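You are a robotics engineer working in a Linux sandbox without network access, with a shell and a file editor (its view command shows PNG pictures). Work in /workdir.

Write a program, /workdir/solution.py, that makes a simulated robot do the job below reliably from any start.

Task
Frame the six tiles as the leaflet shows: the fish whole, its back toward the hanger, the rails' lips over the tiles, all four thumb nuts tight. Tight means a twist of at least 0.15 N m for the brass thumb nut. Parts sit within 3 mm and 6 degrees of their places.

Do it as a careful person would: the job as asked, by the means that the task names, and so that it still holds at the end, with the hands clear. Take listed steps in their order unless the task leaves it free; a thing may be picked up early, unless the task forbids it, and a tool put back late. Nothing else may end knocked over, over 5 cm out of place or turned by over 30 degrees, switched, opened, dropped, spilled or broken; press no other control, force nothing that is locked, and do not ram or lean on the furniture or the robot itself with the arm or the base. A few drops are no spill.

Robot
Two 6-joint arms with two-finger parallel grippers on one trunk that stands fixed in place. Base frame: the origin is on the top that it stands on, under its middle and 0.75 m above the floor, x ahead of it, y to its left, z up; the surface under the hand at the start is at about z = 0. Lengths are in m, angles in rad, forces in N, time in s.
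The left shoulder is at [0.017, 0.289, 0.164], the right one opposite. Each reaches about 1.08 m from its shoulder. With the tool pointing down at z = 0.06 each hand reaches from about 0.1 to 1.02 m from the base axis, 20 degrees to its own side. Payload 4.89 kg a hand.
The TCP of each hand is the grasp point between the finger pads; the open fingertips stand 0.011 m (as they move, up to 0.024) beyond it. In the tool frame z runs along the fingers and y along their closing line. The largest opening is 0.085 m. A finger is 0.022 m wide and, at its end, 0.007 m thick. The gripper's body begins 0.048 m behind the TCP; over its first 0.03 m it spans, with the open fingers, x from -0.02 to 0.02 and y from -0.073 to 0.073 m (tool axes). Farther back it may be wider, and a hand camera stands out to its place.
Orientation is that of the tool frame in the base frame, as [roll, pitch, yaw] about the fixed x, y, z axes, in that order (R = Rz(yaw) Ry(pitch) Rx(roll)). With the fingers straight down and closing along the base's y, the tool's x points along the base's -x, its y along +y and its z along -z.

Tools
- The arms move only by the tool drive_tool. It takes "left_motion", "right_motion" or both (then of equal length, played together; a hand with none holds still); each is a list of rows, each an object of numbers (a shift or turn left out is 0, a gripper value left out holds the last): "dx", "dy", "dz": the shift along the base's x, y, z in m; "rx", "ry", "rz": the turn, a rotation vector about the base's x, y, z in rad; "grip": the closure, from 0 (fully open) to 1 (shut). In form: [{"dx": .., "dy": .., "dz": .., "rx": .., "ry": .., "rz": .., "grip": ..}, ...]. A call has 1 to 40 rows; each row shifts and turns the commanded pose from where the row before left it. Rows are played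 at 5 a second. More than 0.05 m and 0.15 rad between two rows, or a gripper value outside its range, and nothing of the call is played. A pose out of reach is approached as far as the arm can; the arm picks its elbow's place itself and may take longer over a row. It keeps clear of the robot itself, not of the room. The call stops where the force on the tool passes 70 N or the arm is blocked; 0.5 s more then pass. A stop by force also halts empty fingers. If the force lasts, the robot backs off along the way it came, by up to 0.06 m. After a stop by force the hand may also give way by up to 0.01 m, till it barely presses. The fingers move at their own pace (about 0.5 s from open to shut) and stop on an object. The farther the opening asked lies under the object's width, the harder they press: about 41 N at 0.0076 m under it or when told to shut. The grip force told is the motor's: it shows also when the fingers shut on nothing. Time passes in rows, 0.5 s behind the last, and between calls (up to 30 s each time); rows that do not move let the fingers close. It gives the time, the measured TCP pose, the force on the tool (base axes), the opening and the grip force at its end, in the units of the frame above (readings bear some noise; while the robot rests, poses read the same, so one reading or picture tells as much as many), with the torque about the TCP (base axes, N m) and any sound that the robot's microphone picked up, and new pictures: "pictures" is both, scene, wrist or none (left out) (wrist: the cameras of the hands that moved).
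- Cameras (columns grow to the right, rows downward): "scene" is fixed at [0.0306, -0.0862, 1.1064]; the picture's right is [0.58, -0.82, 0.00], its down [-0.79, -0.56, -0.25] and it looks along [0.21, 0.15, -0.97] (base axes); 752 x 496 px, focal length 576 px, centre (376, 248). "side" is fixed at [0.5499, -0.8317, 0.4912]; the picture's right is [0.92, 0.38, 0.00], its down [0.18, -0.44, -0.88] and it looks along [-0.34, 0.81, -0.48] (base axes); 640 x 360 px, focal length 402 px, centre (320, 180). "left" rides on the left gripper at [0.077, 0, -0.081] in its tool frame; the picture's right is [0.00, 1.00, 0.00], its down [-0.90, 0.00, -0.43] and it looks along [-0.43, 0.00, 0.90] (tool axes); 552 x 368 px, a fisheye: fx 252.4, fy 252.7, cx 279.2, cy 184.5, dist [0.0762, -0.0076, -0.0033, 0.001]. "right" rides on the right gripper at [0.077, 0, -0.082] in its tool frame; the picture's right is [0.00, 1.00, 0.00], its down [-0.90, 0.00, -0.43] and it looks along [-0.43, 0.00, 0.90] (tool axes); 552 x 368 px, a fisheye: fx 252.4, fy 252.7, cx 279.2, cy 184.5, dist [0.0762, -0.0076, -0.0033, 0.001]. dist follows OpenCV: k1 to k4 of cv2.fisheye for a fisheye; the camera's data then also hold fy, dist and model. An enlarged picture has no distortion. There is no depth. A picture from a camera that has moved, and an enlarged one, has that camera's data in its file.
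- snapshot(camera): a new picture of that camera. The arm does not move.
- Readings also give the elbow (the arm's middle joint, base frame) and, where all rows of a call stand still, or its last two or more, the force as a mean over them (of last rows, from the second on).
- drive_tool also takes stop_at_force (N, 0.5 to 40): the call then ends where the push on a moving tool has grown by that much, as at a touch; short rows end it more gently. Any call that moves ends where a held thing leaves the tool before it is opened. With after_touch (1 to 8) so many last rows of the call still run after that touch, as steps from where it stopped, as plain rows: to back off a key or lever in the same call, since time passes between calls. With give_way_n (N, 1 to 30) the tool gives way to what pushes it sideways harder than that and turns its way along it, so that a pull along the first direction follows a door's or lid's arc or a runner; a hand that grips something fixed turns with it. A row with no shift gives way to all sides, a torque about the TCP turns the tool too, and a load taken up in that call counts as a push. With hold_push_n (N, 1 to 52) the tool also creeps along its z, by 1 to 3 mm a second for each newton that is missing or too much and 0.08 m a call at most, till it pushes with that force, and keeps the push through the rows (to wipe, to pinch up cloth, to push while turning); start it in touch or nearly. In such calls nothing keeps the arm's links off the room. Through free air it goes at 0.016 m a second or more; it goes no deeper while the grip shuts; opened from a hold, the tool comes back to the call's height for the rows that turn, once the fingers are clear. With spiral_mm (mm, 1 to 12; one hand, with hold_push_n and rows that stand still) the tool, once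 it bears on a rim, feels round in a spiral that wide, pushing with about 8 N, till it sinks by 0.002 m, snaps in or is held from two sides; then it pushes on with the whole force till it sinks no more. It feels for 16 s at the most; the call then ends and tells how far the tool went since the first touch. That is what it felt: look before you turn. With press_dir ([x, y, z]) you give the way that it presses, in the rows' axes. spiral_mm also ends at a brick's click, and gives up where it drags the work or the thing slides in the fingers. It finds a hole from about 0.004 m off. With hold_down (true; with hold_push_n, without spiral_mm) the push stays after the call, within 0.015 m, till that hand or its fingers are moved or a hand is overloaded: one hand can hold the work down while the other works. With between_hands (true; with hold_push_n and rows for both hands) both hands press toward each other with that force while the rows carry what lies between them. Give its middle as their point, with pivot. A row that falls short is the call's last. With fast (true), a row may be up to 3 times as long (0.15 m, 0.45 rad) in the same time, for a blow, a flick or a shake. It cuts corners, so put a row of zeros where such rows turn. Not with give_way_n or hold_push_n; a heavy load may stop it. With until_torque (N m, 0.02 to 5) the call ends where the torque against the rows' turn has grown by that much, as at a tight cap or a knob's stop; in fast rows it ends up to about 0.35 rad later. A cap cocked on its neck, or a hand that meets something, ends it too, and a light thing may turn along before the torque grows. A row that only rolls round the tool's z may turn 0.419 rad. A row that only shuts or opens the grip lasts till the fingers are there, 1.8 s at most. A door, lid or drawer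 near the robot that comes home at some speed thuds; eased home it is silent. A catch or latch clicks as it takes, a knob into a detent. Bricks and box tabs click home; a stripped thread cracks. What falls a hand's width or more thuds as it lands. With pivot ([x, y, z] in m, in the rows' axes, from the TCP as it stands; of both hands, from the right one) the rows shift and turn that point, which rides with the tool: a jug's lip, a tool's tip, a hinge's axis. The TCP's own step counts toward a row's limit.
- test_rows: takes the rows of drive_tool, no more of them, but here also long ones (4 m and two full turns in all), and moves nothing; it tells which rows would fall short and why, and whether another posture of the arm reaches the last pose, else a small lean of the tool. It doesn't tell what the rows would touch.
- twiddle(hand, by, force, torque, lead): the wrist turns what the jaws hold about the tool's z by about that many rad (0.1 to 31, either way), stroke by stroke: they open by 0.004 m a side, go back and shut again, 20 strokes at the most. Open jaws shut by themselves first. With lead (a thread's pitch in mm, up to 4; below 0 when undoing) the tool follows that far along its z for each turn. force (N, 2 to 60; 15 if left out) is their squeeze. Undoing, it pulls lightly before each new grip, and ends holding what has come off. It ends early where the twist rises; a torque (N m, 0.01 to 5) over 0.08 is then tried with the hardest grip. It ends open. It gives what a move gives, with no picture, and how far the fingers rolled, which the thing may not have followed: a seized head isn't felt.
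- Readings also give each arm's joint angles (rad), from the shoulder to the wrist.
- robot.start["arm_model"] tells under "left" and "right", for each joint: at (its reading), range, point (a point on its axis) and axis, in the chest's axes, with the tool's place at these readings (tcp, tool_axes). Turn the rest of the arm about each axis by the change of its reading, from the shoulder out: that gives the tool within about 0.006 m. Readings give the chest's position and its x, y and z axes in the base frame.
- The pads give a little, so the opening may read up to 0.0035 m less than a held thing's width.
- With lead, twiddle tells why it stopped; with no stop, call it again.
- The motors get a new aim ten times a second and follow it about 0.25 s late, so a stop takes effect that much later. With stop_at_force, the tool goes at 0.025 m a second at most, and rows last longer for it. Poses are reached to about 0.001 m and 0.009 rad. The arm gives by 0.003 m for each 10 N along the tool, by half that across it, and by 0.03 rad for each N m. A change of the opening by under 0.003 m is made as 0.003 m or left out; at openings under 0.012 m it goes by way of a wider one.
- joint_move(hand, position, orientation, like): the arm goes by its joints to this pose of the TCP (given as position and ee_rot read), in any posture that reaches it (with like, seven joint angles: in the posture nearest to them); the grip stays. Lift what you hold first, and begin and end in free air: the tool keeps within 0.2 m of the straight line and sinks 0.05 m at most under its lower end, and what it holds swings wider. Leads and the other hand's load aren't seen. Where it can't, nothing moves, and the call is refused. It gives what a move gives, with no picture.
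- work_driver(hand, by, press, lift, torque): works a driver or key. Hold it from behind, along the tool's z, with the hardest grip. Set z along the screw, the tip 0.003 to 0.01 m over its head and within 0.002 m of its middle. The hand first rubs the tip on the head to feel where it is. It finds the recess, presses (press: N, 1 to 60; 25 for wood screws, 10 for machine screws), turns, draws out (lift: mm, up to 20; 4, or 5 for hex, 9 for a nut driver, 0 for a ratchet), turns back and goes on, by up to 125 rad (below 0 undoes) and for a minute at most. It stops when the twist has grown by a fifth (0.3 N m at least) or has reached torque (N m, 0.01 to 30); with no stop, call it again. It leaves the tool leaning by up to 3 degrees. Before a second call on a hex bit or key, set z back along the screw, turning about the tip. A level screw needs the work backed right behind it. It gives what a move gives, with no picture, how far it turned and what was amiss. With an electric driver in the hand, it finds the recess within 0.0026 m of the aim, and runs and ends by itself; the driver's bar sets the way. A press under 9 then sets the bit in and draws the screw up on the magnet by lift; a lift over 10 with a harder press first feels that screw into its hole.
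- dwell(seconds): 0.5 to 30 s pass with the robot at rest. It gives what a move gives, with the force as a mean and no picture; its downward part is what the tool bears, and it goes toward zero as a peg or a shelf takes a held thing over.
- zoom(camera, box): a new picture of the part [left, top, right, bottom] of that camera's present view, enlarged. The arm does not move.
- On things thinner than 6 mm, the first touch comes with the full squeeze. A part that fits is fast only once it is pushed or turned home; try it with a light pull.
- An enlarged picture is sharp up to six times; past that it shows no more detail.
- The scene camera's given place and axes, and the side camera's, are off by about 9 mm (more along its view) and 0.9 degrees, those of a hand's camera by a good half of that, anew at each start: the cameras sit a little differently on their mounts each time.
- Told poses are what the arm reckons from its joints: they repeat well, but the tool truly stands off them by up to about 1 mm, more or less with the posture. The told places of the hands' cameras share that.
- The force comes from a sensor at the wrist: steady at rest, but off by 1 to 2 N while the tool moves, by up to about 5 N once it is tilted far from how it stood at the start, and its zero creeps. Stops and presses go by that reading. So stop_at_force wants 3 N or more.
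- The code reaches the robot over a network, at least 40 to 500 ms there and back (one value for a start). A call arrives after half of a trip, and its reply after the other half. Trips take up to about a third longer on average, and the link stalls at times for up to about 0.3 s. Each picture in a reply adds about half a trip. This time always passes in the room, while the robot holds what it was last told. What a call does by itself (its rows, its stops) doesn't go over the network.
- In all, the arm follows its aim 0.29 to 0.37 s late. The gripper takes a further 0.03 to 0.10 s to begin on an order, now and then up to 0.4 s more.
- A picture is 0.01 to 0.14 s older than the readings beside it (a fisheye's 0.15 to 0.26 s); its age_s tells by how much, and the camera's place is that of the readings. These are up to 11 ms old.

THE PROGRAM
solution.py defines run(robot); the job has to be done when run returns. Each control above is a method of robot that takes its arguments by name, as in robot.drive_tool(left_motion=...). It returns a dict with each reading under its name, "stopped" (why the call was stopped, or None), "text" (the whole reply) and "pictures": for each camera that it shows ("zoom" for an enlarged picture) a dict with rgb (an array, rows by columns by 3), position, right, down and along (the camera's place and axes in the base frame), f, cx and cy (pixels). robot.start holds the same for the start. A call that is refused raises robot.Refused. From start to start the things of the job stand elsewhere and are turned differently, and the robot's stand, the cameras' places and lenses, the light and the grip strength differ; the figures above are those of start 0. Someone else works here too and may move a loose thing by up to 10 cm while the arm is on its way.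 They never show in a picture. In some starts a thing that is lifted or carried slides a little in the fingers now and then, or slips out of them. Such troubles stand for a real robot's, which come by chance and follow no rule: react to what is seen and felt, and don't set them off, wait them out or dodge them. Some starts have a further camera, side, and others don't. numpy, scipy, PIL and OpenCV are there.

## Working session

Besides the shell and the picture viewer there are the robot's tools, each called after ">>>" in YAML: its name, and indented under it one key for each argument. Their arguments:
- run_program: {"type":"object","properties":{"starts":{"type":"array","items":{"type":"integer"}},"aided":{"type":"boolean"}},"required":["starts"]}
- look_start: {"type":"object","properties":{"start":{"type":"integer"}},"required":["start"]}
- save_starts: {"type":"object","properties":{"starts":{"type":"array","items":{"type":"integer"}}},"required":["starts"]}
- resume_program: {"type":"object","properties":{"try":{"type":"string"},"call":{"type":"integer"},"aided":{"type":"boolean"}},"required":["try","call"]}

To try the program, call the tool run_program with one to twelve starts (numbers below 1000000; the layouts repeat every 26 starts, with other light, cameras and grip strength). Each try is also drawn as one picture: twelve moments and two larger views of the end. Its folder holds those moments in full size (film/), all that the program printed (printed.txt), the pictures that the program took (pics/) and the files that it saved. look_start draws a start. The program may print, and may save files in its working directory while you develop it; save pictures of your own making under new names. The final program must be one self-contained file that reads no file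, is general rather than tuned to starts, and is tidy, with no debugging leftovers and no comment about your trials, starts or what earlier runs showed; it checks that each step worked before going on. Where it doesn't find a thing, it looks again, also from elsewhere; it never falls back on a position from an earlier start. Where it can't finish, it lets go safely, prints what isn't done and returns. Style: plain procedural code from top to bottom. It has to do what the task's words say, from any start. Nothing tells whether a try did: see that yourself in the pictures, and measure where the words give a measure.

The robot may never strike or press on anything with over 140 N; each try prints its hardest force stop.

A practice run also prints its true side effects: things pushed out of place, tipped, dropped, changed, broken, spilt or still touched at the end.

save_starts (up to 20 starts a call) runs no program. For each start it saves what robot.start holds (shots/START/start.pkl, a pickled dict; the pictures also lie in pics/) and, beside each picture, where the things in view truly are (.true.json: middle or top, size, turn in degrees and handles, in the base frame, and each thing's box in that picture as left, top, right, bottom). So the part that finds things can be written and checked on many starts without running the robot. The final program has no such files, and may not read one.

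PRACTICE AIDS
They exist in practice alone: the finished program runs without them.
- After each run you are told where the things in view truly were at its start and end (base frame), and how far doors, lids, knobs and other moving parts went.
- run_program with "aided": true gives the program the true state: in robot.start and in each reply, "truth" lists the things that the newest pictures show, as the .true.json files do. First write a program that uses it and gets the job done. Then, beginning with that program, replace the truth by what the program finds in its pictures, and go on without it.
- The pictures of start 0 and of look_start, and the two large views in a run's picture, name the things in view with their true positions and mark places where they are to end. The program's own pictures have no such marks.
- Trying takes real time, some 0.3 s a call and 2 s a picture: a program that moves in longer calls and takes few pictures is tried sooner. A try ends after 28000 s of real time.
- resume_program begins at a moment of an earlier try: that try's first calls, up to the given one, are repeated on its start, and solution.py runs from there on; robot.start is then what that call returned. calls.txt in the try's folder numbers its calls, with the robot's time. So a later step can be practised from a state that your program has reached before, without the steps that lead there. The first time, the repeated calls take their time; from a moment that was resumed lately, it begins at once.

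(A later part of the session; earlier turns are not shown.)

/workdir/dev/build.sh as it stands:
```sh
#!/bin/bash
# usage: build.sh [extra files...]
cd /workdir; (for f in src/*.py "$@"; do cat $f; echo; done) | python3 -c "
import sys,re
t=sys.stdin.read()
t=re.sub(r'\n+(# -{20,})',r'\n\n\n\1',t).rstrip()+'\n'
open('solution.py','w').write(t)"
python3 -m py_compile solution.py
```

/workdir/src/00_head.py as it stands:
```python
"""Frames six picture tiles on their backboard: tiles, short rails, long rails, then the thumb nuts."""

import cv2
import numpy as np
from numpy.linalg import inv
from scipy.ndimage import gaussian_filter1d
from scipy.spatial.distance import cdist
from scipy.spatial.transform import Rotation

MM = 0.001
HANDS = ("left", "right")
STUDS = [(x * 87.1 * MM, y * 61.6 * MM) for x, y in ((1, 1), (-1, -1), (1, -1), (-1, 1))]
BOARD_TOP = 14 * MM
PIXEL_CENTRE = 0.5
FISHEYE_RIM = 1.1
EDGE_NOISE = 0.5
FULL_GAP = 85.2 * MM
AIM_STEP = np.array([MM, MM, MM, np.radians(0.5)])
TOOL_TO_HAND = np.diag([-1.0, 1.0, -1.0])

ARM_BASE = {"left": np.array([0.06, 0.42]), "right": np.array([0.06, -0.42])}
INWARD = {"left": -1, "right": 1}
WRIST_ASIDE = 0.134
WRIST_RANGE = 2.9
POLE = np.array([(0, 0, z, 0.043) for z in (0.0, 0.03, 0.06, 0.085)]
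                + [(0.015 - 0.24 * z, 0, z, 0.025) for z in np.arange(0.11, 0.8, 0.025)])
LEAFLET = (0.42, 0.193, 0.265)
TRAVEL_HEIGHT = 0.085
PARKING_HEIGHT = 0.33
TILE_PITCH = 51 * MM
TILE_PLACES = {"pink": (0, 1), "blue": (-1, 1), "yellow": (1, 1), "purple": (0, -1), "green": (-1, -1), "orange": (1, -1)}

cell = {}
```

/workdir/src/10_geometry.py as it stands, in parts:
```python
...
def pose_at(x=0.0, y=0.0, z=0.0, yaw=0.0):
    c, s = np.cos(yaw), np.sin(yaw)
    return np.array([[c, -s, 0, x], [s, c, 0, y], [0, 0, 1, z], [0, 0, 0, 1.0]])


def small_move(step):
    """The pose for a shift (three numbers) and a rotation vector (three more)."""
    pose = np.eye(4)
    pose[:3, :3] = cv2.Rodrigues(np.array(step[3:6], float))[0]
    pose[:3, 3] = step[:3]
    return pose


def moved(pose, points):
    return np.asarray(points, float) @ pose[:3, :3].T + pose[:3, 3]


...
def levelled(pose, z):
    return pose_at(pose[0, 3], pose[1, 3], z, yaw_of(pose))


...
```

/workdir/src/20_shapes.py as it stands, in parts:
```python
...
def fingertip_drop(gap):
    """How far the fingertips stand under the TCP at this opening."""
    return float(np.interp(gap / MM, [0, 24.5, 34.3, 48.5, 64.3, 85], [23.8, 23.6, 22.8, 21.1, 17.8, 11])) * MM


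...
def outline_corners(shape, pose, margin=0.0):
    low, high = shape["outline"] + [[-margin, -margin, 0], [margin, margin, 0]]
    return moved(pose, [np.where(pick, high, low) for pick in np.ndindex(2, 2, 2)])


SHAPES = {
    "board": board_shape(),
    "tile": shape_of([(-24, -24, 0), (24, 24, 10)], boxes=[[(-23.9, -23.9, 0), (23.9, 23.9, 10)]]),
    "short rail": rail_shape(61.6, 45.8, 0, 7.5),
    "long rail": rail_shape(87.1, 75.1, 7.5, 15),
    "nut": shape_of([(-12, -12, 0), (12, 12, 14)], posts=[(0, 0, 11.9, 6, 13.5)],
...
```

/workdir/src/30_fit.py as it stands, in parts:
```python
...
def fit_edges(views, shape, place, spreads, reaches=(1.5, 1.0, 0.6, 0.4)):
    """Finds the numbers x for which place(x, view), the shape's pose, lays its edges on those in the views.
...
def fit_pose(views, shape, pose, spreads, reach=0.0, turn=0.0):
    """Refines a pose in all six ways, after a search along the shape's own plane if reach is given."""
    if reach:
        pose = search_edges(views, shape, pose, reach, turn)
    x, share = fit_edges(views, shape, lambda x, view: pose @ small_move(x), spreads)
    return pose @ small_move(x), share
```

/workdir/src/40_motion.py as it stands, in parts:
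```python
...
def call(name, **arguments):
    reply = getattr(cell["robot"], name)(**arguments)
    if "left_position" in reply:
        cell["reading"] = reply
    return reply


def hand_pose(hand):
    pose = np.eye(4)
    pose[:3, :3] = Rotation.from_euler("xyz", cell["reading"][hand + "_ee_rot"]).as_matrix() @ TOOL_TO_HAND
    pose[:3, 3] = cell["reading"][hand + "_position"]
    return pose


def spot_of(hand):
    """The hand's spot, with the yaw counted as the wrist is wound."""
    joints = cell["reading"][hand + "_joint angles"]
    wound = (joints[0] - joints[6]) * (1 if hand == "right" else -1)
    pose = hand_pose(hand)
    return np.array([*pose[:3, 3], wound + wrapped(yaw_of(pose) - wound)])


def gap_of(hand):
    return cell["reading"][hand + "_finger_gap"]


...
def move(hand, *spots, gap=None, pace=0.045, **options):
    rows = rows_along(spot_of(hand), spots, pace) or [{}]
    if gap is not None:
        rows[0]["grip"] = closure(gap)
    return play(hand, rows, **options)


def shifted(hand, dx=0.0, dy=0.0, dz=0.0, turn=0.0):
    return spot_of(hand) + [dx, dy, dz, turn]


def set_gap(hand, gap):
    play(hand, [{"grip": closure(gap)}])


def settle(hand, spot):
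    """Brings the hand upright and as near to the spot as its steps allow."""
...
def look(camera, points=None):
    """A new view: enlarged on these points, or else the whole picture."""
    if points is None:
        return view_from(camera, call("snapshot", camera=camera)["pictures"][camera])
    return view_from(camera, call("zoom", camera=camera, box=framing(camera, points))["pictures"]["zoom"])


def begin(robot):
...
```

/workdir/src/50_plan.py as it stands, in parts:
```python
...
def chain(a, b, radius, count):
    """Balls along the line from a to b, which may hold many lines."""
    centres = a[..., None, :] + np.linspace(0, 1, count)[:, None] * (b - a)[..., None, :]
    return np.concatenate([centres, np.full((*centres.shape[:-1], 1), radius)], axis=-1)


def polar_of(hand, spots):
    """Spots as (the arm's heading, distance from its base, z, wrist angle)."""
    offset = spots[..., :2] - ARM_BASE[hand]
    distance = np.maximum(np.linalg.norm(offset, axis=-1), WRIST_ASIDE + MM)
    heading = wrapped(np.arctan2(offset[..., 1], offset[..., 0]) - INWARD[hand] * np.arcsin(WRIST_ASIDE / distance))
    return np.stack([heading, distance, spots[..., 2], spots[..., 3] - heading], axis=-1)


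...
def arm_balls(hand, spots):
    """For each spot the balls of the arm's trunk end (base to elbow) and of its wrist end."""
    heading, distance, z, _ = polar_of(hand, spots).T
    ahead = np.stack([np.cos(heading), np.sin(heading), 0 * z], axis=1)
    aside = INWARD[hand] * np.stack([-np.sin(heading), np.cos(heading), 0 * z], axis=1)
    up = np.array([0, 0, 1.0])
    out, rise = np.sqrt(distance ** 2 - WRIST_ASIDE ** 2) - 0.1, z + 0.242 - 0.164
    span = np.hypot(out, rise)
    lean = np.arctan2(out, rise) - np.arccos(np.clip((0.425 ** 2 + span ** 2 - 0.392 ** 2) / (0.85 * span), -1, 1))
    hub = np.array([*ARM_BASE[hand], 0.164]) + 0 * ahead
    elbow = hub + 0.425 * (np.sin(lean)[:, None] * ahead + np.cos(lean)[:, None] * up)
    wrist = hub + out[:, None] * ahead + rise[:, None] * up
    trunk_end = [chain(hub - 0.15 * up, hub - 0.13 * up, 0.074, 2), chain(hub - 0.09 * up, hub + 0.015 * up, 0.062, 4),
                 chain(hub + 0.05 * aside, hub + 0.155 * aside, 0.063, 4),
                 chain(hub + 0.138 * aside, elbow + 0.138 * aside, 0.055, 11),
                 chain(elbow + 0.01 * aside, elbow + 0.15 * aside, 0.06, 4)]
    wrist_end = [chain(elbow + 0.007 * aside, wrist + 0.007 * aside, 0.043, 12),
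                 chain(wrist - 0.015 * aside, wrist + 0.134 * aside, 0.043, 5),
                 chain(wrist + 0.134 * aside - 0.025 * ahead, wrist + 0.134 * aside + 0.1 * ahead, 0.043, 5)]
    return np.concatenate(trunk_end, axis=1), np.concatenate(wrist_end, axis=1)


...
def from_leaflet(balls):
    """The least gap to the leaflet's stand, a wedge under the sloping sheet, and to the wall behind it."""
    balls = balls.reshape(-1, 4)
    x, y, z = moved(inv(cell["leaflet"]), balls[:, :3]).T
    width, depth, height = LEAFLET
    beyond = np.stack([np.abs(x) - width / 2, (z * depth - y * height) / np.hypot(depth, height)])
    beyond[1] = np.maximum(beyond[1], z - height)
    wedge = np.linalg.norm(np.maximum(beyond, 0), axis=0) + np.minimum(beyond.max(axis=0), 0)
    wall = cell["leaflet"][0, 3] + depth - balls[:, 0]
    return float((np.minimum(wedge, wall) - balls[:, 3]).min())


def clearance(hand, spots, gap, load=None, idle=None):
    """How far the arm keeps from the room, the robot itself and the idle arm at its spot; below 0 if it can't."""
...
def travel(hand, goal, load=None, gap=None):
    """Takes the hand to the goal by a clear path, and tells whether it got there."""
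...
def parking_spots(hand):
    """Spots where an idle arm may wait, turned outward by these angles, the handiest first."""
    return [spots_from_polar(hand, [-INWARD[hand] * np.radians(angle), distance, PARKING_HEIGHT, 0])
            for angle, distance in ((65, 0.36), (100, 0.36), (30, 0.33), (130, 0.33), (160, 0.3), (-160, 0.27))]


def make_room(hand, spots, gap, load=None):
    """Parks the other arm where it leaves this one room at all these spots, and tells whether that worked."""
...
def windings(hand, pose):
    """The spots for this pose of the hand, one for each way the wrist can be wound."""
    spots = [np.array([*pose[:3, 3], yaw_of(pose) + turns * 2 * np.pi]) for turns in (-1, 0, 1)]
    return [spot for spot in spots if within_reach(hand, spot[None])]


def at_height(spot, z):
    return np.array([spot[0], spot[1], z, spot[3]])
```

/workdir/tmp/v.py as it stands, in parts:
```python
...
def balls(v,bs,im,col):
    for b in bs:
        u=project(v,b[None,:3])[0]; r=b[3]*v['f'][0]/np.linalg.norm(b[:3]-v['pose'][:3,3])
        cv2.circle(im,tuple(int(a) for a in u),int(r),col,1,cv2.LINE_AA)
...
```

View /workdir/tmp/m12.png

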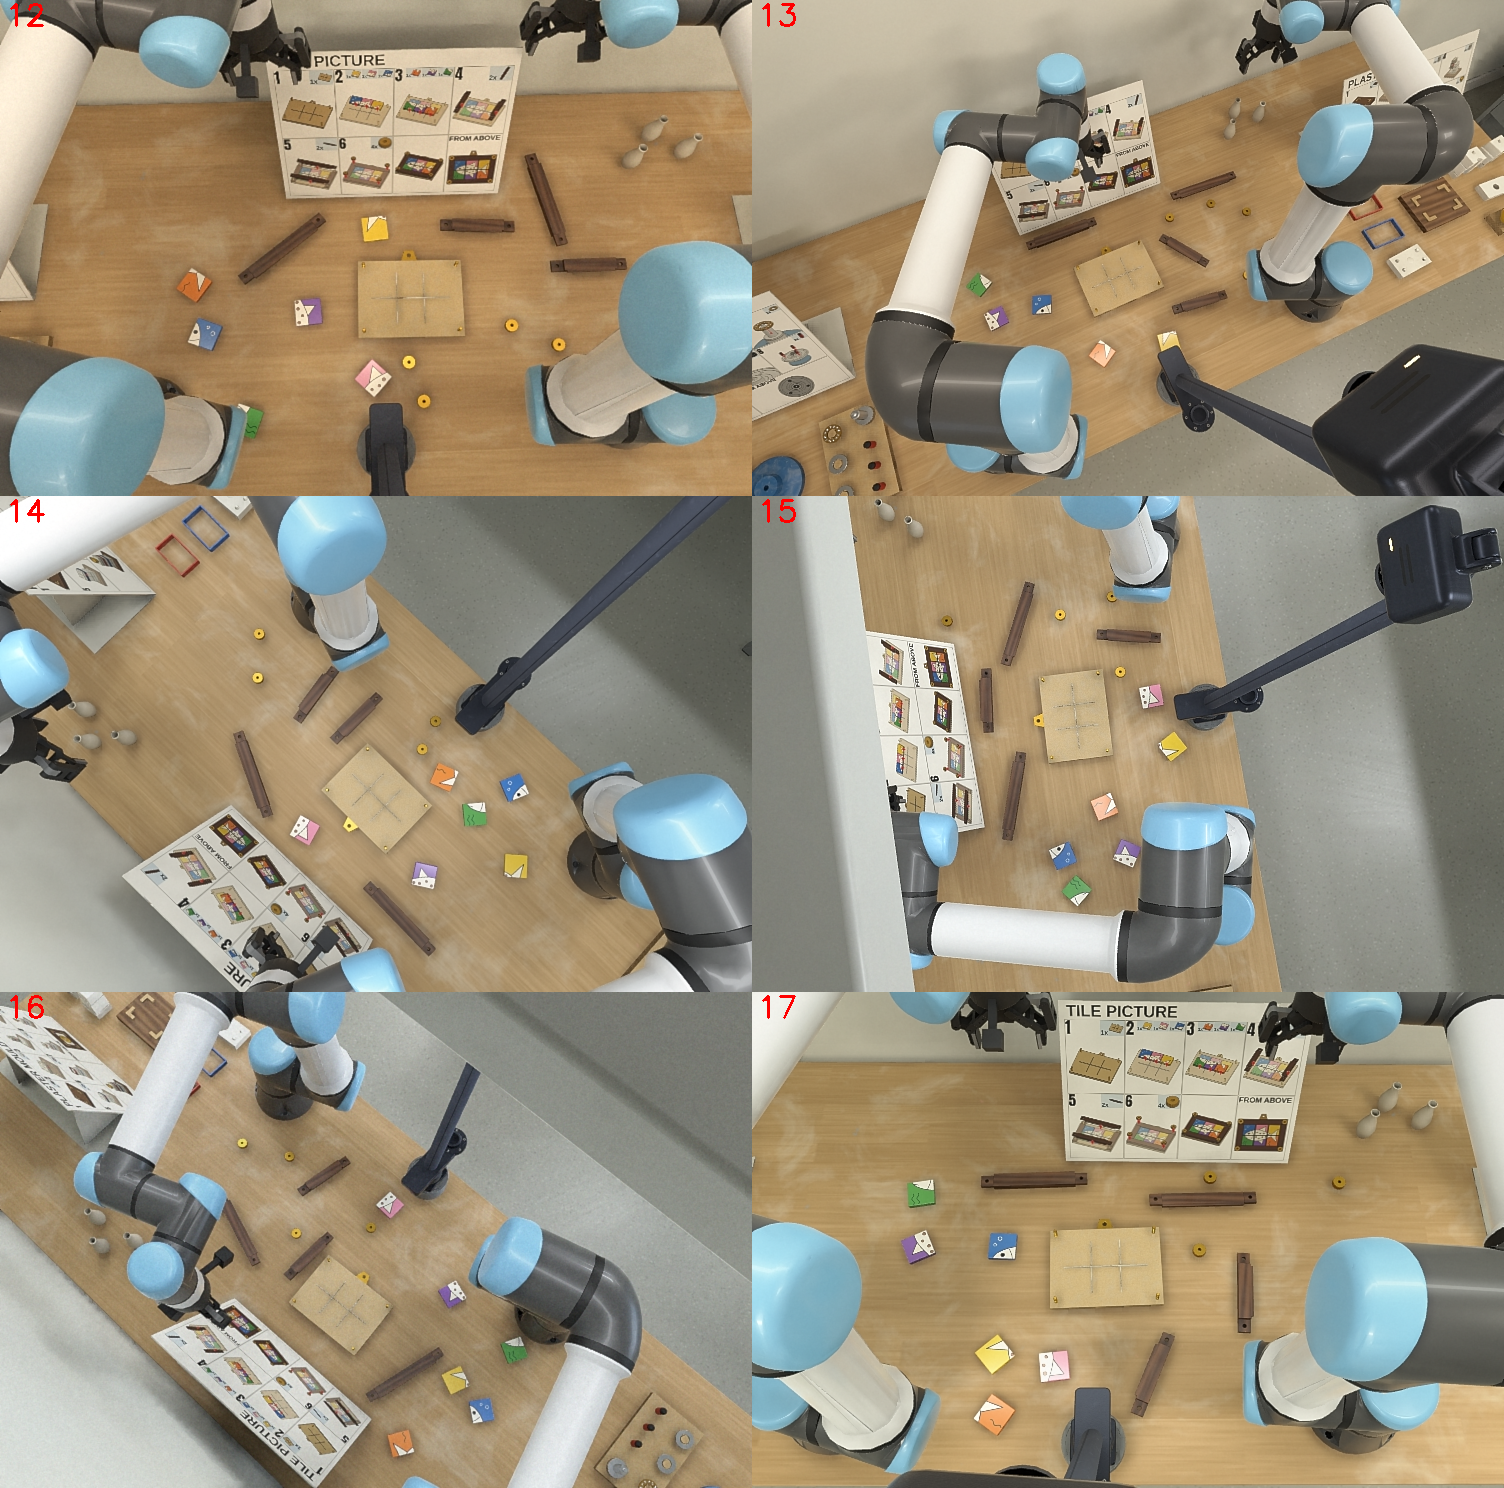

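View /workdir/tmp/m18.png

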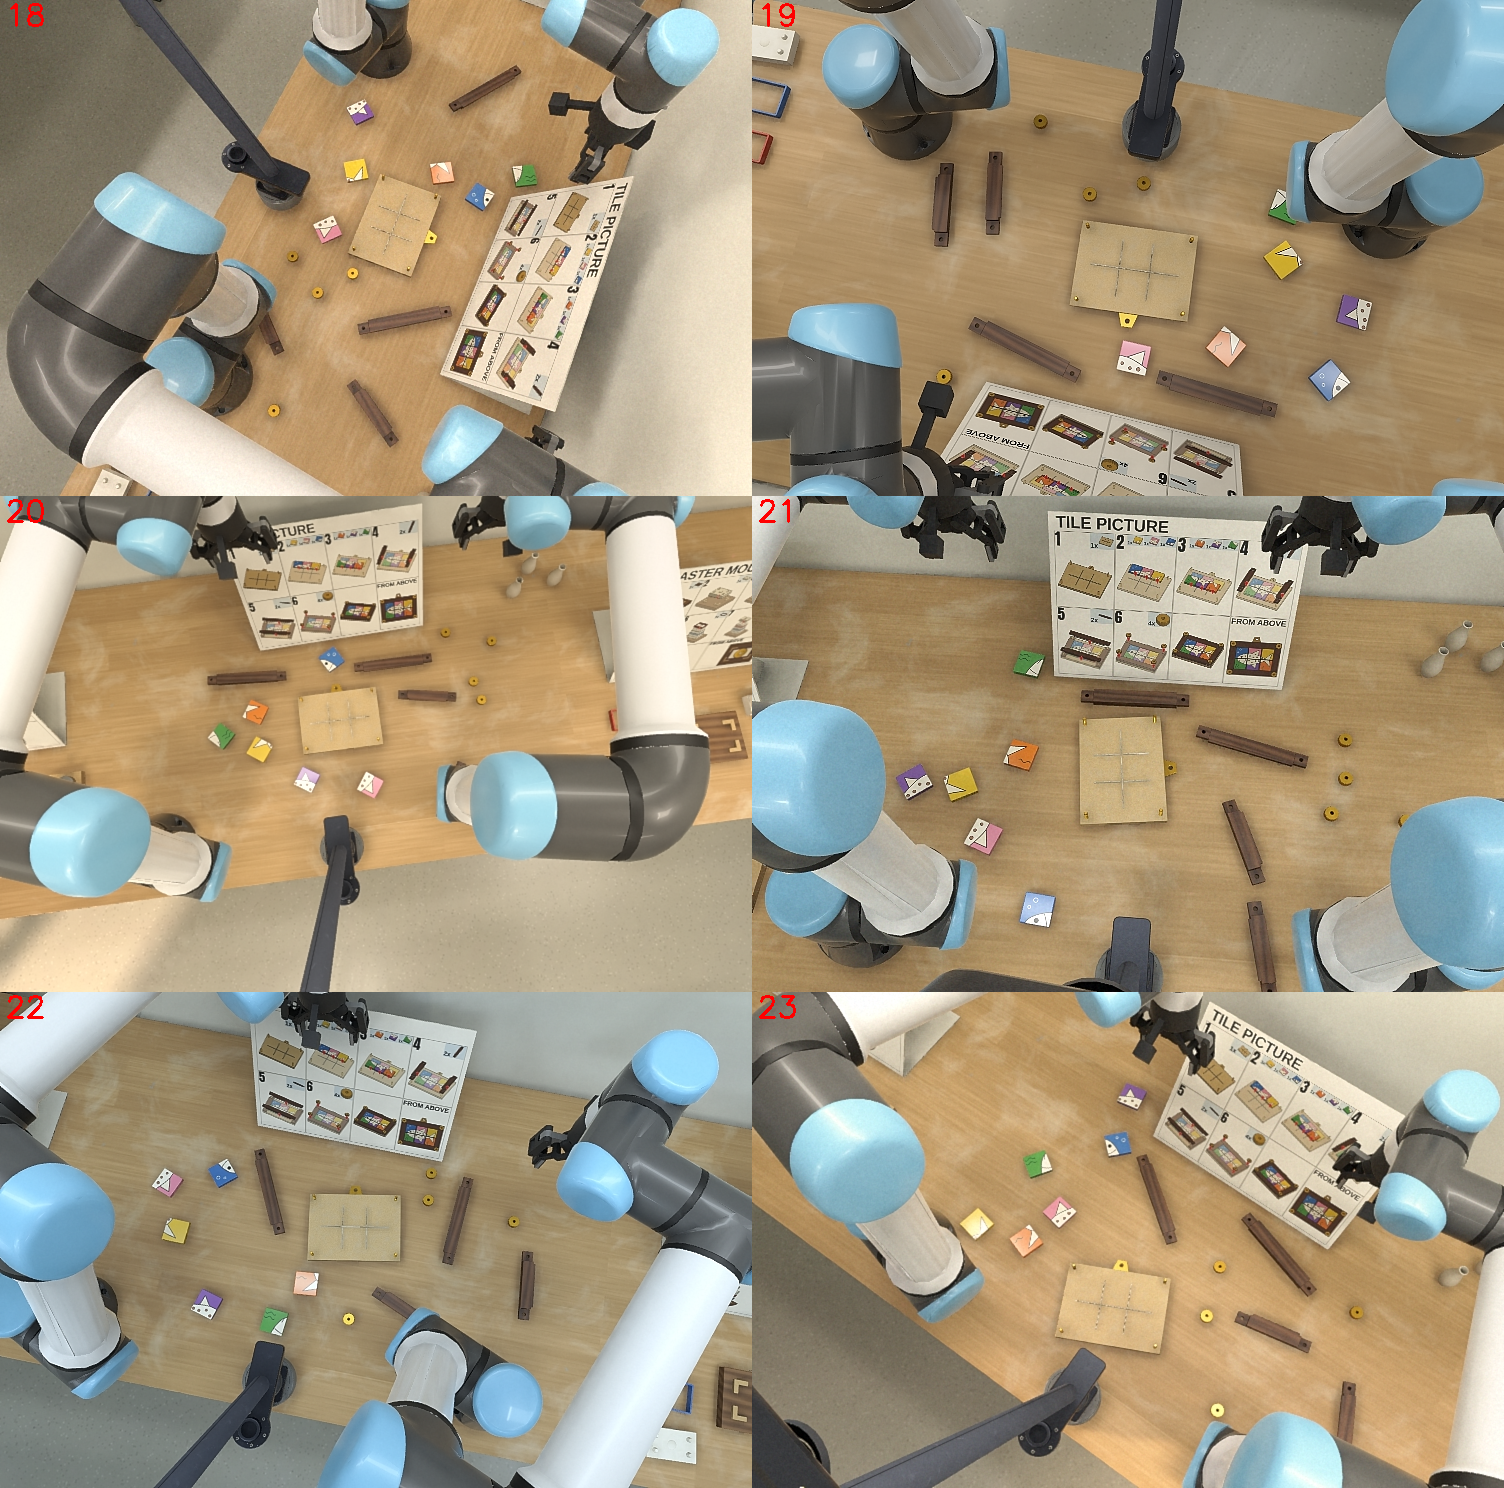

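```bash
cd /workdir && python3 - <<'EOF'
import re
p='src/00_head.py'; t=open(p).read()
t=t.replace('''POLE = np.array([(0, 0, z, 0.043) for z in (0.0, 0.03, 0.06, 0.085)]
''','''POLE = np.array([(0, 0, z, 0.043) for z in (0.0, 0.03, 0.06, 0.085)]
                + [(x, y, 0.097, 0.018) for x in (0.035, 0.055) for y in (-0.01, 0.01)]
''')
t=t.replace('LEAFLET = (0.42, 0.193, 0.265)','LEAFLET = (0.42, 0.145, 0.265)\nWALL_BEHIND_LEAFLET = 0.19')
open(p,'w').write(t)
p='src/50_plan.py'; t=open(p).read()
t=t.replace('wall = cell["leaflet"][0, 3] + depth - balls[:, 0]','wall = cell["leaflet"][0, 3] + WALL_BEHIND_LEAFLET - balls[:, 0]')
t=t.replace('chain(hub + 0.05 * aside, hub + 0.155 * aside, 0.063, 4)','chain(hub + 0.05 * aside, hub + 0.165 * aside, 0.065, 4)')
open(p,'w').write(t)
EOF
cat > src/55_calibrate.py <<'EOF'

# ---------------------------------------------------------------- calibrating on the board

def board_points(margin):
    return outline_corners(SHAPES["board"], cell["board"], margin)


def viewing_spots(hand):
    """Spots over the board, high and low and all round, that leave the arm ample room."""
    spots = []
    for number, wrist in enumerate(np.radians([-150, -110, -75, -35, 0, 35, 75, 110, 150])):
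        over = np.array([*cell["board"][:2, 3], (0.11, 0.19)[number % 2], 0])
        over[3] = polar_of(hand, over)[0] + wrist
        tries = [over + [x, y, 0, 0] for x, y in ((0, 0), (0.04, 0), (-0.04, 0), (0, 0.05), (0, -0.05))]
        spots += [spot for spot in tries if clearance(hand, spot, FULL_GAP) > 0.02][:1]
    return spots


def calibrate_hand(hand):
    """Finds how the hand's camera sits on its mount, and where the board lies, from views all round."""
    spots = viewing_spots(hand)
    if len(spots) < 4 or not make_room(hand, np.array(spots), FULL_GAP):
        return False
    views, fits = [], []
    for spot in spots:
        if not travel(hand, spot, gap=FULL_GAP):
            continue
        view = look(hand, board_points(0.025))
        found = sight_board(view)
        if found is not None:
            views.append(view)
            fits.append(found)
    if len(views) < 4:
        return False
    board = levelled(fits[-1], 0)
    corners = [(x, y, 0.02) for x, y in STUDS]

    def place(x, view):
        return view["pose"] @ inv(small_move(x)) @ inv(view["pose"]) @ board @ pose_at(x[6], x[7], 0, x[8])

    def misses(x):
        return np.ravel([moved(place(x, view), corners) - moved(fit, corners) for view, fit in zip(views, fits)])

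    rough = least_squares(misses, np.zeros(9), loss="cauchy", f_scale=2 * MM).x
    fine, share = fit_edges(views, SHAPES["board"], lambda x, view: place(rough + x, view), [0.005] * 3 + [0.01] * 6)
    x = rough + fine
    print("cal", hand, len(views), np.round(x * 1000, 1), round(share, 2))
    if share < 0.6:
        return False
    cell["correction"][hand] = cell["correction"][hand] @ small_move(x)
    cell["board"] = board @ pose_at(x[6], x[7], 0, x[8])
    return True
EOF
sed -i 's/^from scipy.spatial.distance import cdist/from scipy.optimize import least_squares\nfrom scipy.spatial.distance import cdist/' src/00_head.py
cat > tmp/x2.py <<'EOF'
import pickle
def truth_parts(robot):
    T=robot.start['truth']
    for t in T:
        p=pose_at(t['centre'][0],t['centre'][1],0,np.radians(t['yaw'])); n=t['name']
        if 'backboard' in n: cell['board']=p@pose_at(0,-.011)
        elif 'leaflet' in n: cell['leaflet']=p@pose_at(0,-.0965)
        elif 'picture tile' in n: cell['parts'].append(dict(kind='tile',colour=n.split()[0],pose=p))
        elif 'rail' in n: cell['parts'].append(dict(kind=n.split()[0]+' rail',colour=None,pose=p@pose_at(0,-.002)))
        elif 'nut' in n: cell['parts'].append(dict(kind='nut',colour=None,pose=p))
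def sight_board(view):
    p,s=fit_pose([view],SHAPES['board'],cell['board'],[.01,.01,.01,.02,.02,.03],.014,.03)
    return p if s>.6 else None
def fmt(p): return np.round(p[:3,3]*1000,2).tolist()+np.round(np.degrees(Rotation.from_matrix(p[:3,:3]).as_rotvec()),2).tolist()
GR={'tile':(0,48,4.5),'short rail':(2.1,25.8,9.5),'long rail':(2.1,25.8,9.5),'nut':(0,24,5)}
D={}; placed=[]
def near(hand,pose):
    w=windings(hand,pose); return min(w,key=lambda s:abs(s[3]-spot_of(hand)[3]))
def do(part,slot,yaws,tag):
    kind=part['kind']; sh=SHAPES[kind]; gy,w,tip=np.array(GR[kind])*MM; gap=w+.011
    opts=[]
    for hand in HANDS:
        for yaw in yaws:
            g=pose_at(0,gy,tip+fingertip_drop(w),np.radians(yaw))
            for a in windings(hand,part['pose']@g):
                for b in windings(hand,cell['board']@slot@g):
                    r=clearance(hand,np.array([a,b,at_height(a,.085),at_height(b,.085)]),gap)
                    opts.append((min(r,.04)-.002*abs(a[3]-b[3])-.02*np.linalg.norm(a[:2]-ARM_BASE[hand]),hand,g,a,b))
    _,hand,g,a,b=max(opts,key=lambda o:o[0])
    assert make_room(hand,np.array([a,b,at_height(a,.085),at_height(b,.085)]),gap)
    assert travel(hand,at_height(a,.085),gap=.085)
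    v=look(hand,outline_corners(sh,part['pose'],.012)); D[tag+'pre']=v
    p,s=fit_pose([v],sh,part['pose'],[.003,.003,.0007,.005,.005,.05 if kind!='nut' else 1e-4],.006,.05 if kind!='nut' else 0)
    print(tag,hand,'pre',fmt(inv(part['pose'])@p),round(s,2))
    a=near(hand,levelled(p,0)@g)
    move(hand,at_height(a,a[2]+.02),gap=gap); settle(hand,at_height(a,a[2]+.02))
    st=move(hand,a,stop_at_force=5); set_gap(hand,0)
    held=inv(hand_pose(hand))@p
    print('  grip',st,gap_of(hand),cell['reading'][hand+'_finger_force'],cell['reading'][hand+'_ft_force'])
    assert travel(hand,at_height(b,.08),load=(sh,held))
    for zb in (None,{'tile':.027,'nut':.040}.get(kind,.040),0):
        hp=hand_pose(hand)
        v=look(hand,outline_corners(sh,hp@held,.005)); D[tag+'held%s'%zb]=v
        q,s=fit_pose([v],sh,hp@held,[.002,.001,.001,.02,.05,.02 if kind!='nut' else 1e-4]); h2=inv(hp)@q
        vb=look(hand,board_points(.005)); vb['blockers']+=[(q,sh)]+[(cell['board']@a_,b_) for a_,b_ in placed]; D[tag+'board%s'%zb]=vb
        B,sb=fit_pose([vb],SHAPES['board'],cell['board'],[.002,.002,.001,.003,.003,.02],.004,.02)
        print('  held',fmt(inv(held)@h2),round(s,2),'board',fmt(inv(cell['board'])@B),round(sb,2))
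        goal=near(hand,B@slot@inv(levelled(h2,h2[2,3])))
        print('   miss',np.round((goal-spot_of(hand))*[1000,1000,1000,57.3],2))
        if zb is None: settle(hand,goal+[0,0,{'tile':.027,'nut':.040}.get(kind,.040)-slot[2,3],0]); 
        elif zb: settle(hand,at_height(goal,spot_of(hand)[2])); break
    st=move(hand,shifted(hand,dz=goal[2]-spot_of(hand)[2]-.002),stop_at_force=4,pace=.004)
    print('  down',st,round((spot_of(hand)[2]-goal[2])*1000,2),cell['reading'][hand+'_ft_force'])
    D[tag+'down']=look(hand,outline_corners(sh,B@slot,.012))
    if kind=='nut':
        for i in range(3):
            r=call('twiddle',hand=hand,by=31,force=15,torque=.22,lead=1.0); print(r['text'][:1500]); print(spot_of(hand),goal)
            D[tag+'tw%d'%i]=look(hand,outline_corners(sh,B@slot,.03))
            if 'tight' in r['text'] or 'twist' in r['text']: break
    else: set_gap(hand,w+.005)
    move(hand,at_height(spot_of(hand),.085)); set_gap(hand,.085)
    vb=look(hand,board_points(.005)); placed.append((slot,sh)); bl=list(vb['blockers']); vb['blockers']+=[(cell['board']@a_,b_) for a_,b_ in placed]
    B,sb=fit_pose([vb],SHAPES['board'],cell['board'],[.002,.002,.001,.003,.003,.02],.004,.02)
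    vb['blockers']=vb['blockers'][:-1]
    q,s=fit_pose([vb],sh,B@slot,[.002,.002,.002,.03,.03,.03 if kind!='nut' else 1e-4]); D[tag+'after']=vb
    print('  after',fmt(inv(B@slot)@q),round(s,2),'board',fmt(inv(cell['board'])@B),round(sb,2))
    cell['board']=levelled(B,0); cell['parts'][:]=[x for x in cell['parts'] if x is not part]
def run(robot):
  try:
    begin(robot); truth_parts(robot)
    for h in HANDS: print('park',travel(h,parking_spots(h)[0]))
    D['scene']=look('scene')
    for h in HANDS: print(calibrate_hand(h))
    P=lambda k,c=None:[p for p in cell['parts'] if p['kind']==k and p['colour']==c][0]
    for c,y in (('pink',(0,90,180,270)),('blue',(0,180)),('yellow',(0,180)),('purple',(90,270))):
        col,row=TILE_PLACES[c]; do(P('tile',c),pose_at(col*.051,row*.0255,.014),y,c)
    for s in (1,-1): do(P('short rail'),pose_at(s*.0871,0,.014,s*np.pi/2),(0,180),'short%d'%s)
    for s in (1,-1): do(P('long rail'),pose_at(0,s*.0616,.014,(s>0)*np.pi),(0,180),'long%d'%s)
    do(P('nut'),pose_at(*STUDS[0],.029),range(0,360,30),'nut0')
  finally:
    for v in D.values(): v.pop('log',None)
    pickle.dump(D,open('D.pkl','wb'))
EOF
dev/build.sh tmp/x2.py
```

```text
(no output)
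```

>>> run_program:
  starts: [17]
  aided: true

```text
start 17: the program ran to its end; ended at 306 s after 227 calls; force stops 0; side effects: none; picture: runs/008_start17/film.png
truly, at the start (base frame, m): picture backboard middle [0.312, -0.015, 0.019], turned -88.0 degrees; blue picture tile middle [0.342, 0.17, 0.005], turned -92.0 degrees; pink picture tile middle [0.126, 0.069, 0.005], turned -173.0 degrees; yellow picture tile middle [0.146, 0.169, 0.005], turned 41.0 degrees; green picture tile middle [0.446, 0.327, 0.005], turned -80.0 degrees; purple picture tile middle [0.34, 0.32, 0.005], turned -154.0 degrees; orange picture tile middle [0.048, 0.163, 0.005], turned -34.0 degrees; short frame rail middle [0.115, -0.094, 0.008], turned -23.0 degrees; long frame rail middle [0.474, 0.119, 0.008], turned -88.0 degrees; short frame rail middle [0.257, -0.259, 0.008], turned 177.0 degrees; long frame rail middle [0.432, -0.193, 0.008], turned 92.0 degrees; brass thumb nut middle [0.333, -0.182, 0.007], turned -151.0 degrees; brass thumb nut middle [0.118, -0.27, 0.007], turned 179.0 degrees; brass thumb nut middle [0.469, -0.448, 0.007], turned 45.0 degrees; brass thumb nut middle [0.48, -0.208, 0.007], turned -73.0 degrees; tile picture leaflet middle [0.611, -0.149, 0.133], turned -91.0 degrees
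truly, at the end (base frame, m): picture backboard middle [0.312, -0.01, 0.019], turned -86.0 degrees; blue picture tile middle [0.309, 0.043, 0.021], turned -81.0 degrees; pink picture tile middle [0.315, -0.007, 0.022], turned -85.0 degrees; yellow picture tile middle [0.332, -0.062, 0.019], turned -82.0 degrees; green picture tile middle [0.446, 0.327, 0.005], turned -80.0 degrees; purple picture tile middle [0.267, -0.015, 0.021], turned -85.0 degrees; orange picture tile middle [0.048, 0.163, 0.005], turned -34.0 degrees; short frame rail middle [0.312, -0.12, 0.019], turned 26.0 degrees; long frame rail middle [0.351, -0.002, 0.029], turned 98.0 degrees; short frame rail middle [0.274, 0.12, 0.008], turned 176.0 degrees; long frame rail middle [0.2, -0.04, 0.008], turned -86.0 degrees; brass thumb nut middle [0.382, -0.146, 0.007], turned -180.0 degrees; brass thumb nut middle [0.118, -0.27, 0.007], turned 179.0 degrees; brass thumb nut middle [0.469, -0.448, 0.007], turned 45.0 degrees; brass thumb nut middle [0.48, -0.208, 0.007], turned -73.0 degrees; tile picture leaflet middle [0.611, -0.149, 0.133], turned -91.0 degrees
2, 1.1]
right_mean force: [0.46, 0.53, 1.74]
right_moment: [-0.06, 0.07, -0.01]
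right_finger_gap: 0.0
right_finger_force: 25.8
right_joint angles: [0.492, 0.108, 0.0, 2.246, 2.358, 1.574, -0.668]
right_elbow: [0.097, -0.392, 0.5869]
chest position: [0.0001, -0.0, 0.1639]
chest axes: [[1.0, 0.0, 0.0], [0.0, 1.0, 0.0], [0.0, 0.0, 1.0]]
fingers rolled: 1.047
strokes: 1
stopped: the grip shut on nothing
[ 0.371      -0.1021      0.0683      1.16059265] [ 0.37181893 -0.10164088  0.05780588 -0.93768636]
clock: 301.0
left_position: [0.3222, 0.6661, 0.3298]
left_ee_rot: [3.136, 0.0, -2.01]
left_ft_force: [0.0, 0.4, -0.2]
left_mean force: [0.16, 0.29, -0.34]
left_moment: [-0.04, 0.0, -0.02]
left_finger_gap: 0.0847
left_finger_force: 0.1
left_joint angles: [-1.131, -0.38, 0.0, 1.916, 1.536, 1.576, 0.0]
left_elbow: [-0.0009, 0.2739, 0.559]
right_position: [0.371, -0.102, 0.0683]
right_ee_rot: [-3.136, 0.0, -1.981]
right_ft_force: [0.2, 0.7, 1.0]
right_mean force: [0.22, 0.54, 0.84]
right_moment: [-0.12, 0.01, -0.01]
right_finger_gap: 0.0
right_finger_force: 25.8
right_joint angles: [0.492, 0.108, 0.0, 2.246, 2.358, 1.574, -0.668]
right_elbow: [0.097, -0.392, 0.5869]
chest position: [0.0001, -0.0, 0.1639]
chest axes: [[1.0, 0.0, 0.0], [0.0, 1.0, 0.0], [0.0, 0.0, 1.0]]
fingers rolled: 0.0
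strokes: 0
stopped: the jaws are shut, and hold nothing
[ 0.371      -0.102       0.0683      1.16059265] [ 0.37181893 -0.10164088  0.05780588 -0.93768636]
clock: 303.4
left_position: [0.3222, 0.6661, 0.3298]
left_ee_rot: [3.136, 0.0, -2.01]
left_ft_force: [0.4, 0.5, -0.3]
left_mean force: [0.17, 0.25, -0.3]
left_moment: [-0.08, 0.05, -0.03]
left_finger_gap: 0.0847
left_finger_force: 0.0
left_joint angles: [-1.131, -0.38, 0.0, 1.916, 1.536, 1.576, 0.0]
left_elbow: [-0.0009, 0.2739, 0.559]
right_position: [0.371, -0.102, 0.0683]
right_ee_rot: [-3.136, 0.0, -1.981]
right_ft_force: [0.2, 0.4, 1.2]
right_mean force: [0.2, 0.57, 0.9]
right_moment: [-0.06, 0.04, -0.02]
right_finger_gap: 0.0
right_finger_force: 25.9
right_joint angles: [0.492, 0.108, 0.0, 2.246, 2.358, 1.574, -0.668]
right_elbow: [0.097, -0.392, 0.5869]
chest position: [0.0001, -0.0, 0.1639]
chest axes: [[1.0, 0.0, 0.0], [0.0, 1.0, 0.0], [0.0, 0.0, 1.0]]
fingers rolled: 0.0
strokes: 0
stopped: the jaws are shut, and hold nothing
[ 0.371      -0.102       0.0683      1.16059265] [ 0.37181893 -0.10164088  0.05780588 -0.93768636]
  after [0.15, 0.44, 0.06, -0.11, -0.03, -0.0] 0.22 board [-3.54, 2.13, -0.05, 0.0, 0.0, 0.65] 0.6
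```

```bash
cd /workdir && head -c 7000 runs/008_start17/printed.txt
```

```text
park True
park True
cal left 8 [-1.840e+01 -1.000e-01  3.000e+00  1.040e+01  6.750e+01 -1.451e+02
  1.600e+00  5.900e+00  1.603e+02] 0.77
True
False
pink left pre [1.72, -0.22, -0.57, -0.02, 0.02, 8.33] 0.81
  grip None 0.0497 32.8 [-0.5, 0.2, -0.5]
  held [-0.89, 0.18, -0.28, -0.11, 0.6, 0.14] 0.32 board [3.85, 0.77, -0.01, 0.1, -0.0, -0.14] 0.97
   miss [  1.31  -5.08 -37.52  -0.12]
  held [-0.33, -0.9, -0.09, 0.02, -0.73, 0.41] 0.45 board [3.91, -0.2, -0.21, 0.06, 0.01, -0.08] 0.97
   miss [  0.45   0.55 -13.01  -0.22]
  down stopped in row 4 (left hand): the force on the tool changed by as much as was asked; the commanded pose now lies on the row's line, as far along as the tool got 1.71 [1.0, 0.1, 0.0]
  after [-0.52, -0.56, 0.16, -0.35, -0.46, 1.5] 0.46 board [3.96, -0.28, 0.07, 0.11, -0.0, -0.13] 0.92
blue left pre [-2.01, -2.86, 0.02, -0.01, 0.0, 4.58] 0.33
  grip None 0.0487 32.4 [0.3, -0.1, -0.4]
  held [0.69, -0.37, 0.19, 0.12, -0.49, -0.03] 0.22 board [-0.43, -2.04, 0.62, -0.01, 0.01, 0.09] 0.35
   miss [ -3.04   0.23 -40.38   0.19]
  held [0.67, -0.13, 0.09, 0.09, -0.67, -0.06] 0.5 board [-3.73, 4.42, -0.65, 0.02, -0.02, -0.02] 0.47
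   miss [  5.82   4.75 -14.57   0.11]
  down stopped in row 4 (left hand): the force on the tool changed by as much as was asked; the commanded pose now lies on the row's line, as far along as the tool got 3.67 [0.0, 0.0, 0.3]
  after [-0.36, 0.9, -0.03, -0.09, -0.26, -0.55] 0.25 board [-0.54, -0.67, 0.37, -0.02, 0.0, 0.0] 0.29
yellow left pre [0.21, 0.62, -0.08, -0.01, 0.0, 6.18] 0.42
  grip None 0.0499 32.9 [-0.3, -0.1, 0.3]
  held [0.28, -0.39, -0.2, -0.28, 1.57, 0.58] 0.43 board [0.35, -3.78, -0.24, 0.02, 0.0, 0.97] 0.33
   miss [-3.380e+00 -1.000e-02 -3.815e+01  4.600e-01]
  held [0.1, -0.08, -0.08, -0.22, 1.03, 0.29] 0.46 board [0.29, -4.26, -0.06, 0.02, -0.0, 0.87] 0.32
   miss [ -1.2   -0.64 -13.48   0.19]
  down stopped in row 4 (left hand): the force on the tool changed by as much as was asked; the commanded pose now lies on the row's line, as far along as the tool got 1.58 [0.5, -0.8, -0.6]
  after [-0.37, -0.22, -0.12, -0.3, -0.26, 0.72] 0.41 board [0.75, -4.38, -0.34, -0.04, 0.03, -1.21] 0.35
purple left pre [1.37, -3.24, 0.01, 0.0, 0.0, 4.06] 0.44
  grip None 0.0497 32.5 [0.1, -0.5, -0.4]
  held [0.6, 0.58, 0.3, -0.19, 0.55, -0.02] 0.32 board [-3.67, 3.8, 0.6, 0.03, 0.02, 0.42] 0.36
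   miss [  1.3    5.11 -39.22   0.63]
  held [-0.39, 0.48, 0.31, -0.15, 0.85, -0.44] 0.4 board [-3.96, 3.07, -0.21, 0.0, -0.01, -0.26] 0.38
   miss [ -0.63  -1.06 -14.32  -0.27]
  down stopped in row 4 (left hand): the force on the tool changed by as much as was asked; the commanded pose now lies on the row's line, as far along as the tool got 3.42 [0.2, -0.2, 0.3]
  after [-0.13, -0.17, -0.25, -0.1, -0.16, 0.46] 0.47 board [-3.37, 3.82, 0.5, 0.02, 0.01, 0.37] 0.37
short1 right pre [-4.35, -0.52, -0.29, -0.04, 0.03, 0.51] 0.46
  grip None 0.0259 32.6 [0.0, -0.2, 0.5]
  held [-0.11, -0.03, -0.44, -0.03, 2.06, 0.28] 0.45 board [-3.21, 3.21, 0.34, 0.01, 0.02, -1.2] 0.17
   miss [  0.52   3.   -33.36  -1.54]
  held [-0.18, 0.01, -0.43, -0.03, 2.25, 0.24] 0.48 board [-3.61, 4.23, -0.33, -0.0, -0.02, -0.52] 0.24
   miss [  1.52   0.75 -26.78   0.66]
  down stopped in row 3 (right hand): the force on the tool changed by as much as was asked; the commanded pose now lies on the row's line, as far along as the tool got 22.58 [0.1, 0.5, 0.4]
  after [0.12, 0.27, -1.12, -0.33, -0.45, -0.06] 0.24 board [-4.16, 2.15, 0.1, -0.0, 0.0, -1.25] 0.14
short-1 right pre [-3.09, 1.77, -0.08, -0.0, 0.07, -0.01] 0.4
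  grip None 0.0259 33.1 [-0.2, -0.1, 1.9]
  held [-0.23, -0.2, -0.58, 0.55, 2.41, 0.5] 0.68 board [-3.12, 4.32, -0.11, 0.01, 0.01, 1.12] 0.19
   miss [  1.11   4.72 -31.93   0.79]
  held [0.1, -0.02, -0.23, 0.56, 2.38, 0.57] 0.65 board [-2.5, 4.4, 0.43, 0.0, -0.01, 0.27] 0.27
   miss [  1.23  -0.51 -25.67  -1.12]
  down stopped in row 3 (right hand): the force on the tool changed by as much as was asked; the commanded pose now lies on the row's line, as far along as the tool got 20.97 [-0.5, 0.0, 0.1]
  after [0.38, -0.06, -0.61, 0.07, -0.01, -0.18] 0.29 board [3.87, 3.25, 0.19, 0.0, 0.0, -1.43] 0.2
long1 left pre [0.21, -3.38, -0.28, -0.0, -0.04, 1.97] 0.34
  grip None 0.0259 32.9 [-0.3, 0.2, 0.4]
  held [-0.89, 0.21, -0.17, -0.02, 0.7, -0.17] 0.29 board [-1.13, -4.06, 0.16, -0.01, 0.02, 1.94] 0.25
   miss [ -5.43   2.77 -33.49   1.72]
  held [-0.15, -0.22, 0.17, 0.08, -0.91, 0.3] 0.29 board [-1.13, -4.24, -0.08, 0.01, -0.0, 1.16] 0.25
   miss [  0.2   -1.52 -26.45  -1.31]
  down stopped in row 5 (left hand): the force on the tool changed by as much as was asked; the commanded pose now lies on the row's line, as far along as the tool got 18.95 [0.1, -0.2, -0.1]
  after [-0.4, -0.05, -0.38, 0.08, -0.39, 0.34] 0.27 board [4.14, -4.4, 0.16, -0.01, -0.0, 1.3] 0.38
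long-1 right pre [-1.62, -1.09, -0.14, 0.01, 0.01, -0.31] 0.51
  grip None 0.0259 33.3 [0.1, 0.1, 0.4]
  held [0.58, -0.1, -0.1, 0.06, -3.58, 0.11] 0.43 board [2.3, -4.36, -0.29, -0.01, -0.01, -0.85] 0.62
   miss [ -4.44  -1.75 -33.35  -1.34]
  held [0.1, 0.09, -0.45, -0.02, -3.63, 0.1] 0.37 board [2.03, -4.84, 0.08, 0.01, 0.01, -0.51] 0.72
   miss [ -0.83  -0.23 -25.35   0.67]
  down stopped in row 4 (right hand): the force on the tool changed by as much as was asked; the commanded pose now lies on the row's line, as far along as the tool got 20.35 [0.0, -0.1, 0.0]
  after [-0.39, -0.12, -0.34, -0.12, 0.16, 0.35] 0.23 board [0.25, 3.02, -0.63, -0.0, 0.0, -1.66] 0.45
nut0 right pre [2.25, 0.92, -0.18, -0.01, 0.01, 0.0] 0.65
  grip None 0.024 32.6 [-0.1, 0.1, 0.8]
  held [-0.91, -1.19, -1.03, 0.29, 1.89, -0.0] 0.63 board [-0.19, -3.01, 0.0, -0.0, -0.0, 1.1] 0.17
   miss [ -0.85   1.26 -20.98   1.16]
  held [0.66, -0.28, -0.0, 0.08, 0.43, -0.0] 0.42 board [3.33, -1.87, 0.24, 0.01, 0.01, -1.1] 0.25
   miss [ -3.78  -4.64 -12.39  -2.13]
  down stopped in row 3 (right hand): the force on the tool changed by as much as was asked; the commanded pose now lies on the row's line, as far along as the tool got 10.79 [0.1, 0.2, -0.1]
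clock: 298.6
left_position: [0.3222, 0.6661, 0.3298]
left_ee_rot: [3.136, 0.0, -2.01]
left_ft_force: [0.1, 0.1, -0.2]
left_mean force: [0.09, 0.32, -0.38]
left_moment: [-0.01, 0.02, -0.03]
left_finger_gap: 0.0847
left_finger_force: 0.1
left_joint angles: [-1.131, -0.38, 0.0, 1.916, 1.536, 1.576, 0.0]
left_elbow: [-0.0009, 0.2739, 0.559]
right_position: [0.371, -0.1021, 0.0683]
right_ee_rot: [-3.136, 0.0, -1.981]
right_ft_force: [0.5, 0.2, 1.1]
right_mean force: [0.46, 0.53, 1.74]
right_moment: [-0.06, 0.07, -0.01]
right_finger_gap: 0.0
right_finger_force: 25.8
right_joint angles: [0.492, 0.108, 0.0, 2.246, 2.358, 1.574, -0.668]
right_elbow: [0.097, -0.392, 0.5869]
chest position: [0.0001, -0.0, 0.1639]
chest axes: [[1.0, 0.0, 0.0], [0.0, 1.0, 0.0], [0.0, 0.0, 1.0]]
fingers rolled: 1.047
strokes: 1
stopped: the grip shut on nothing
[ 0.371      -0.1021      0.0683      1.160
```

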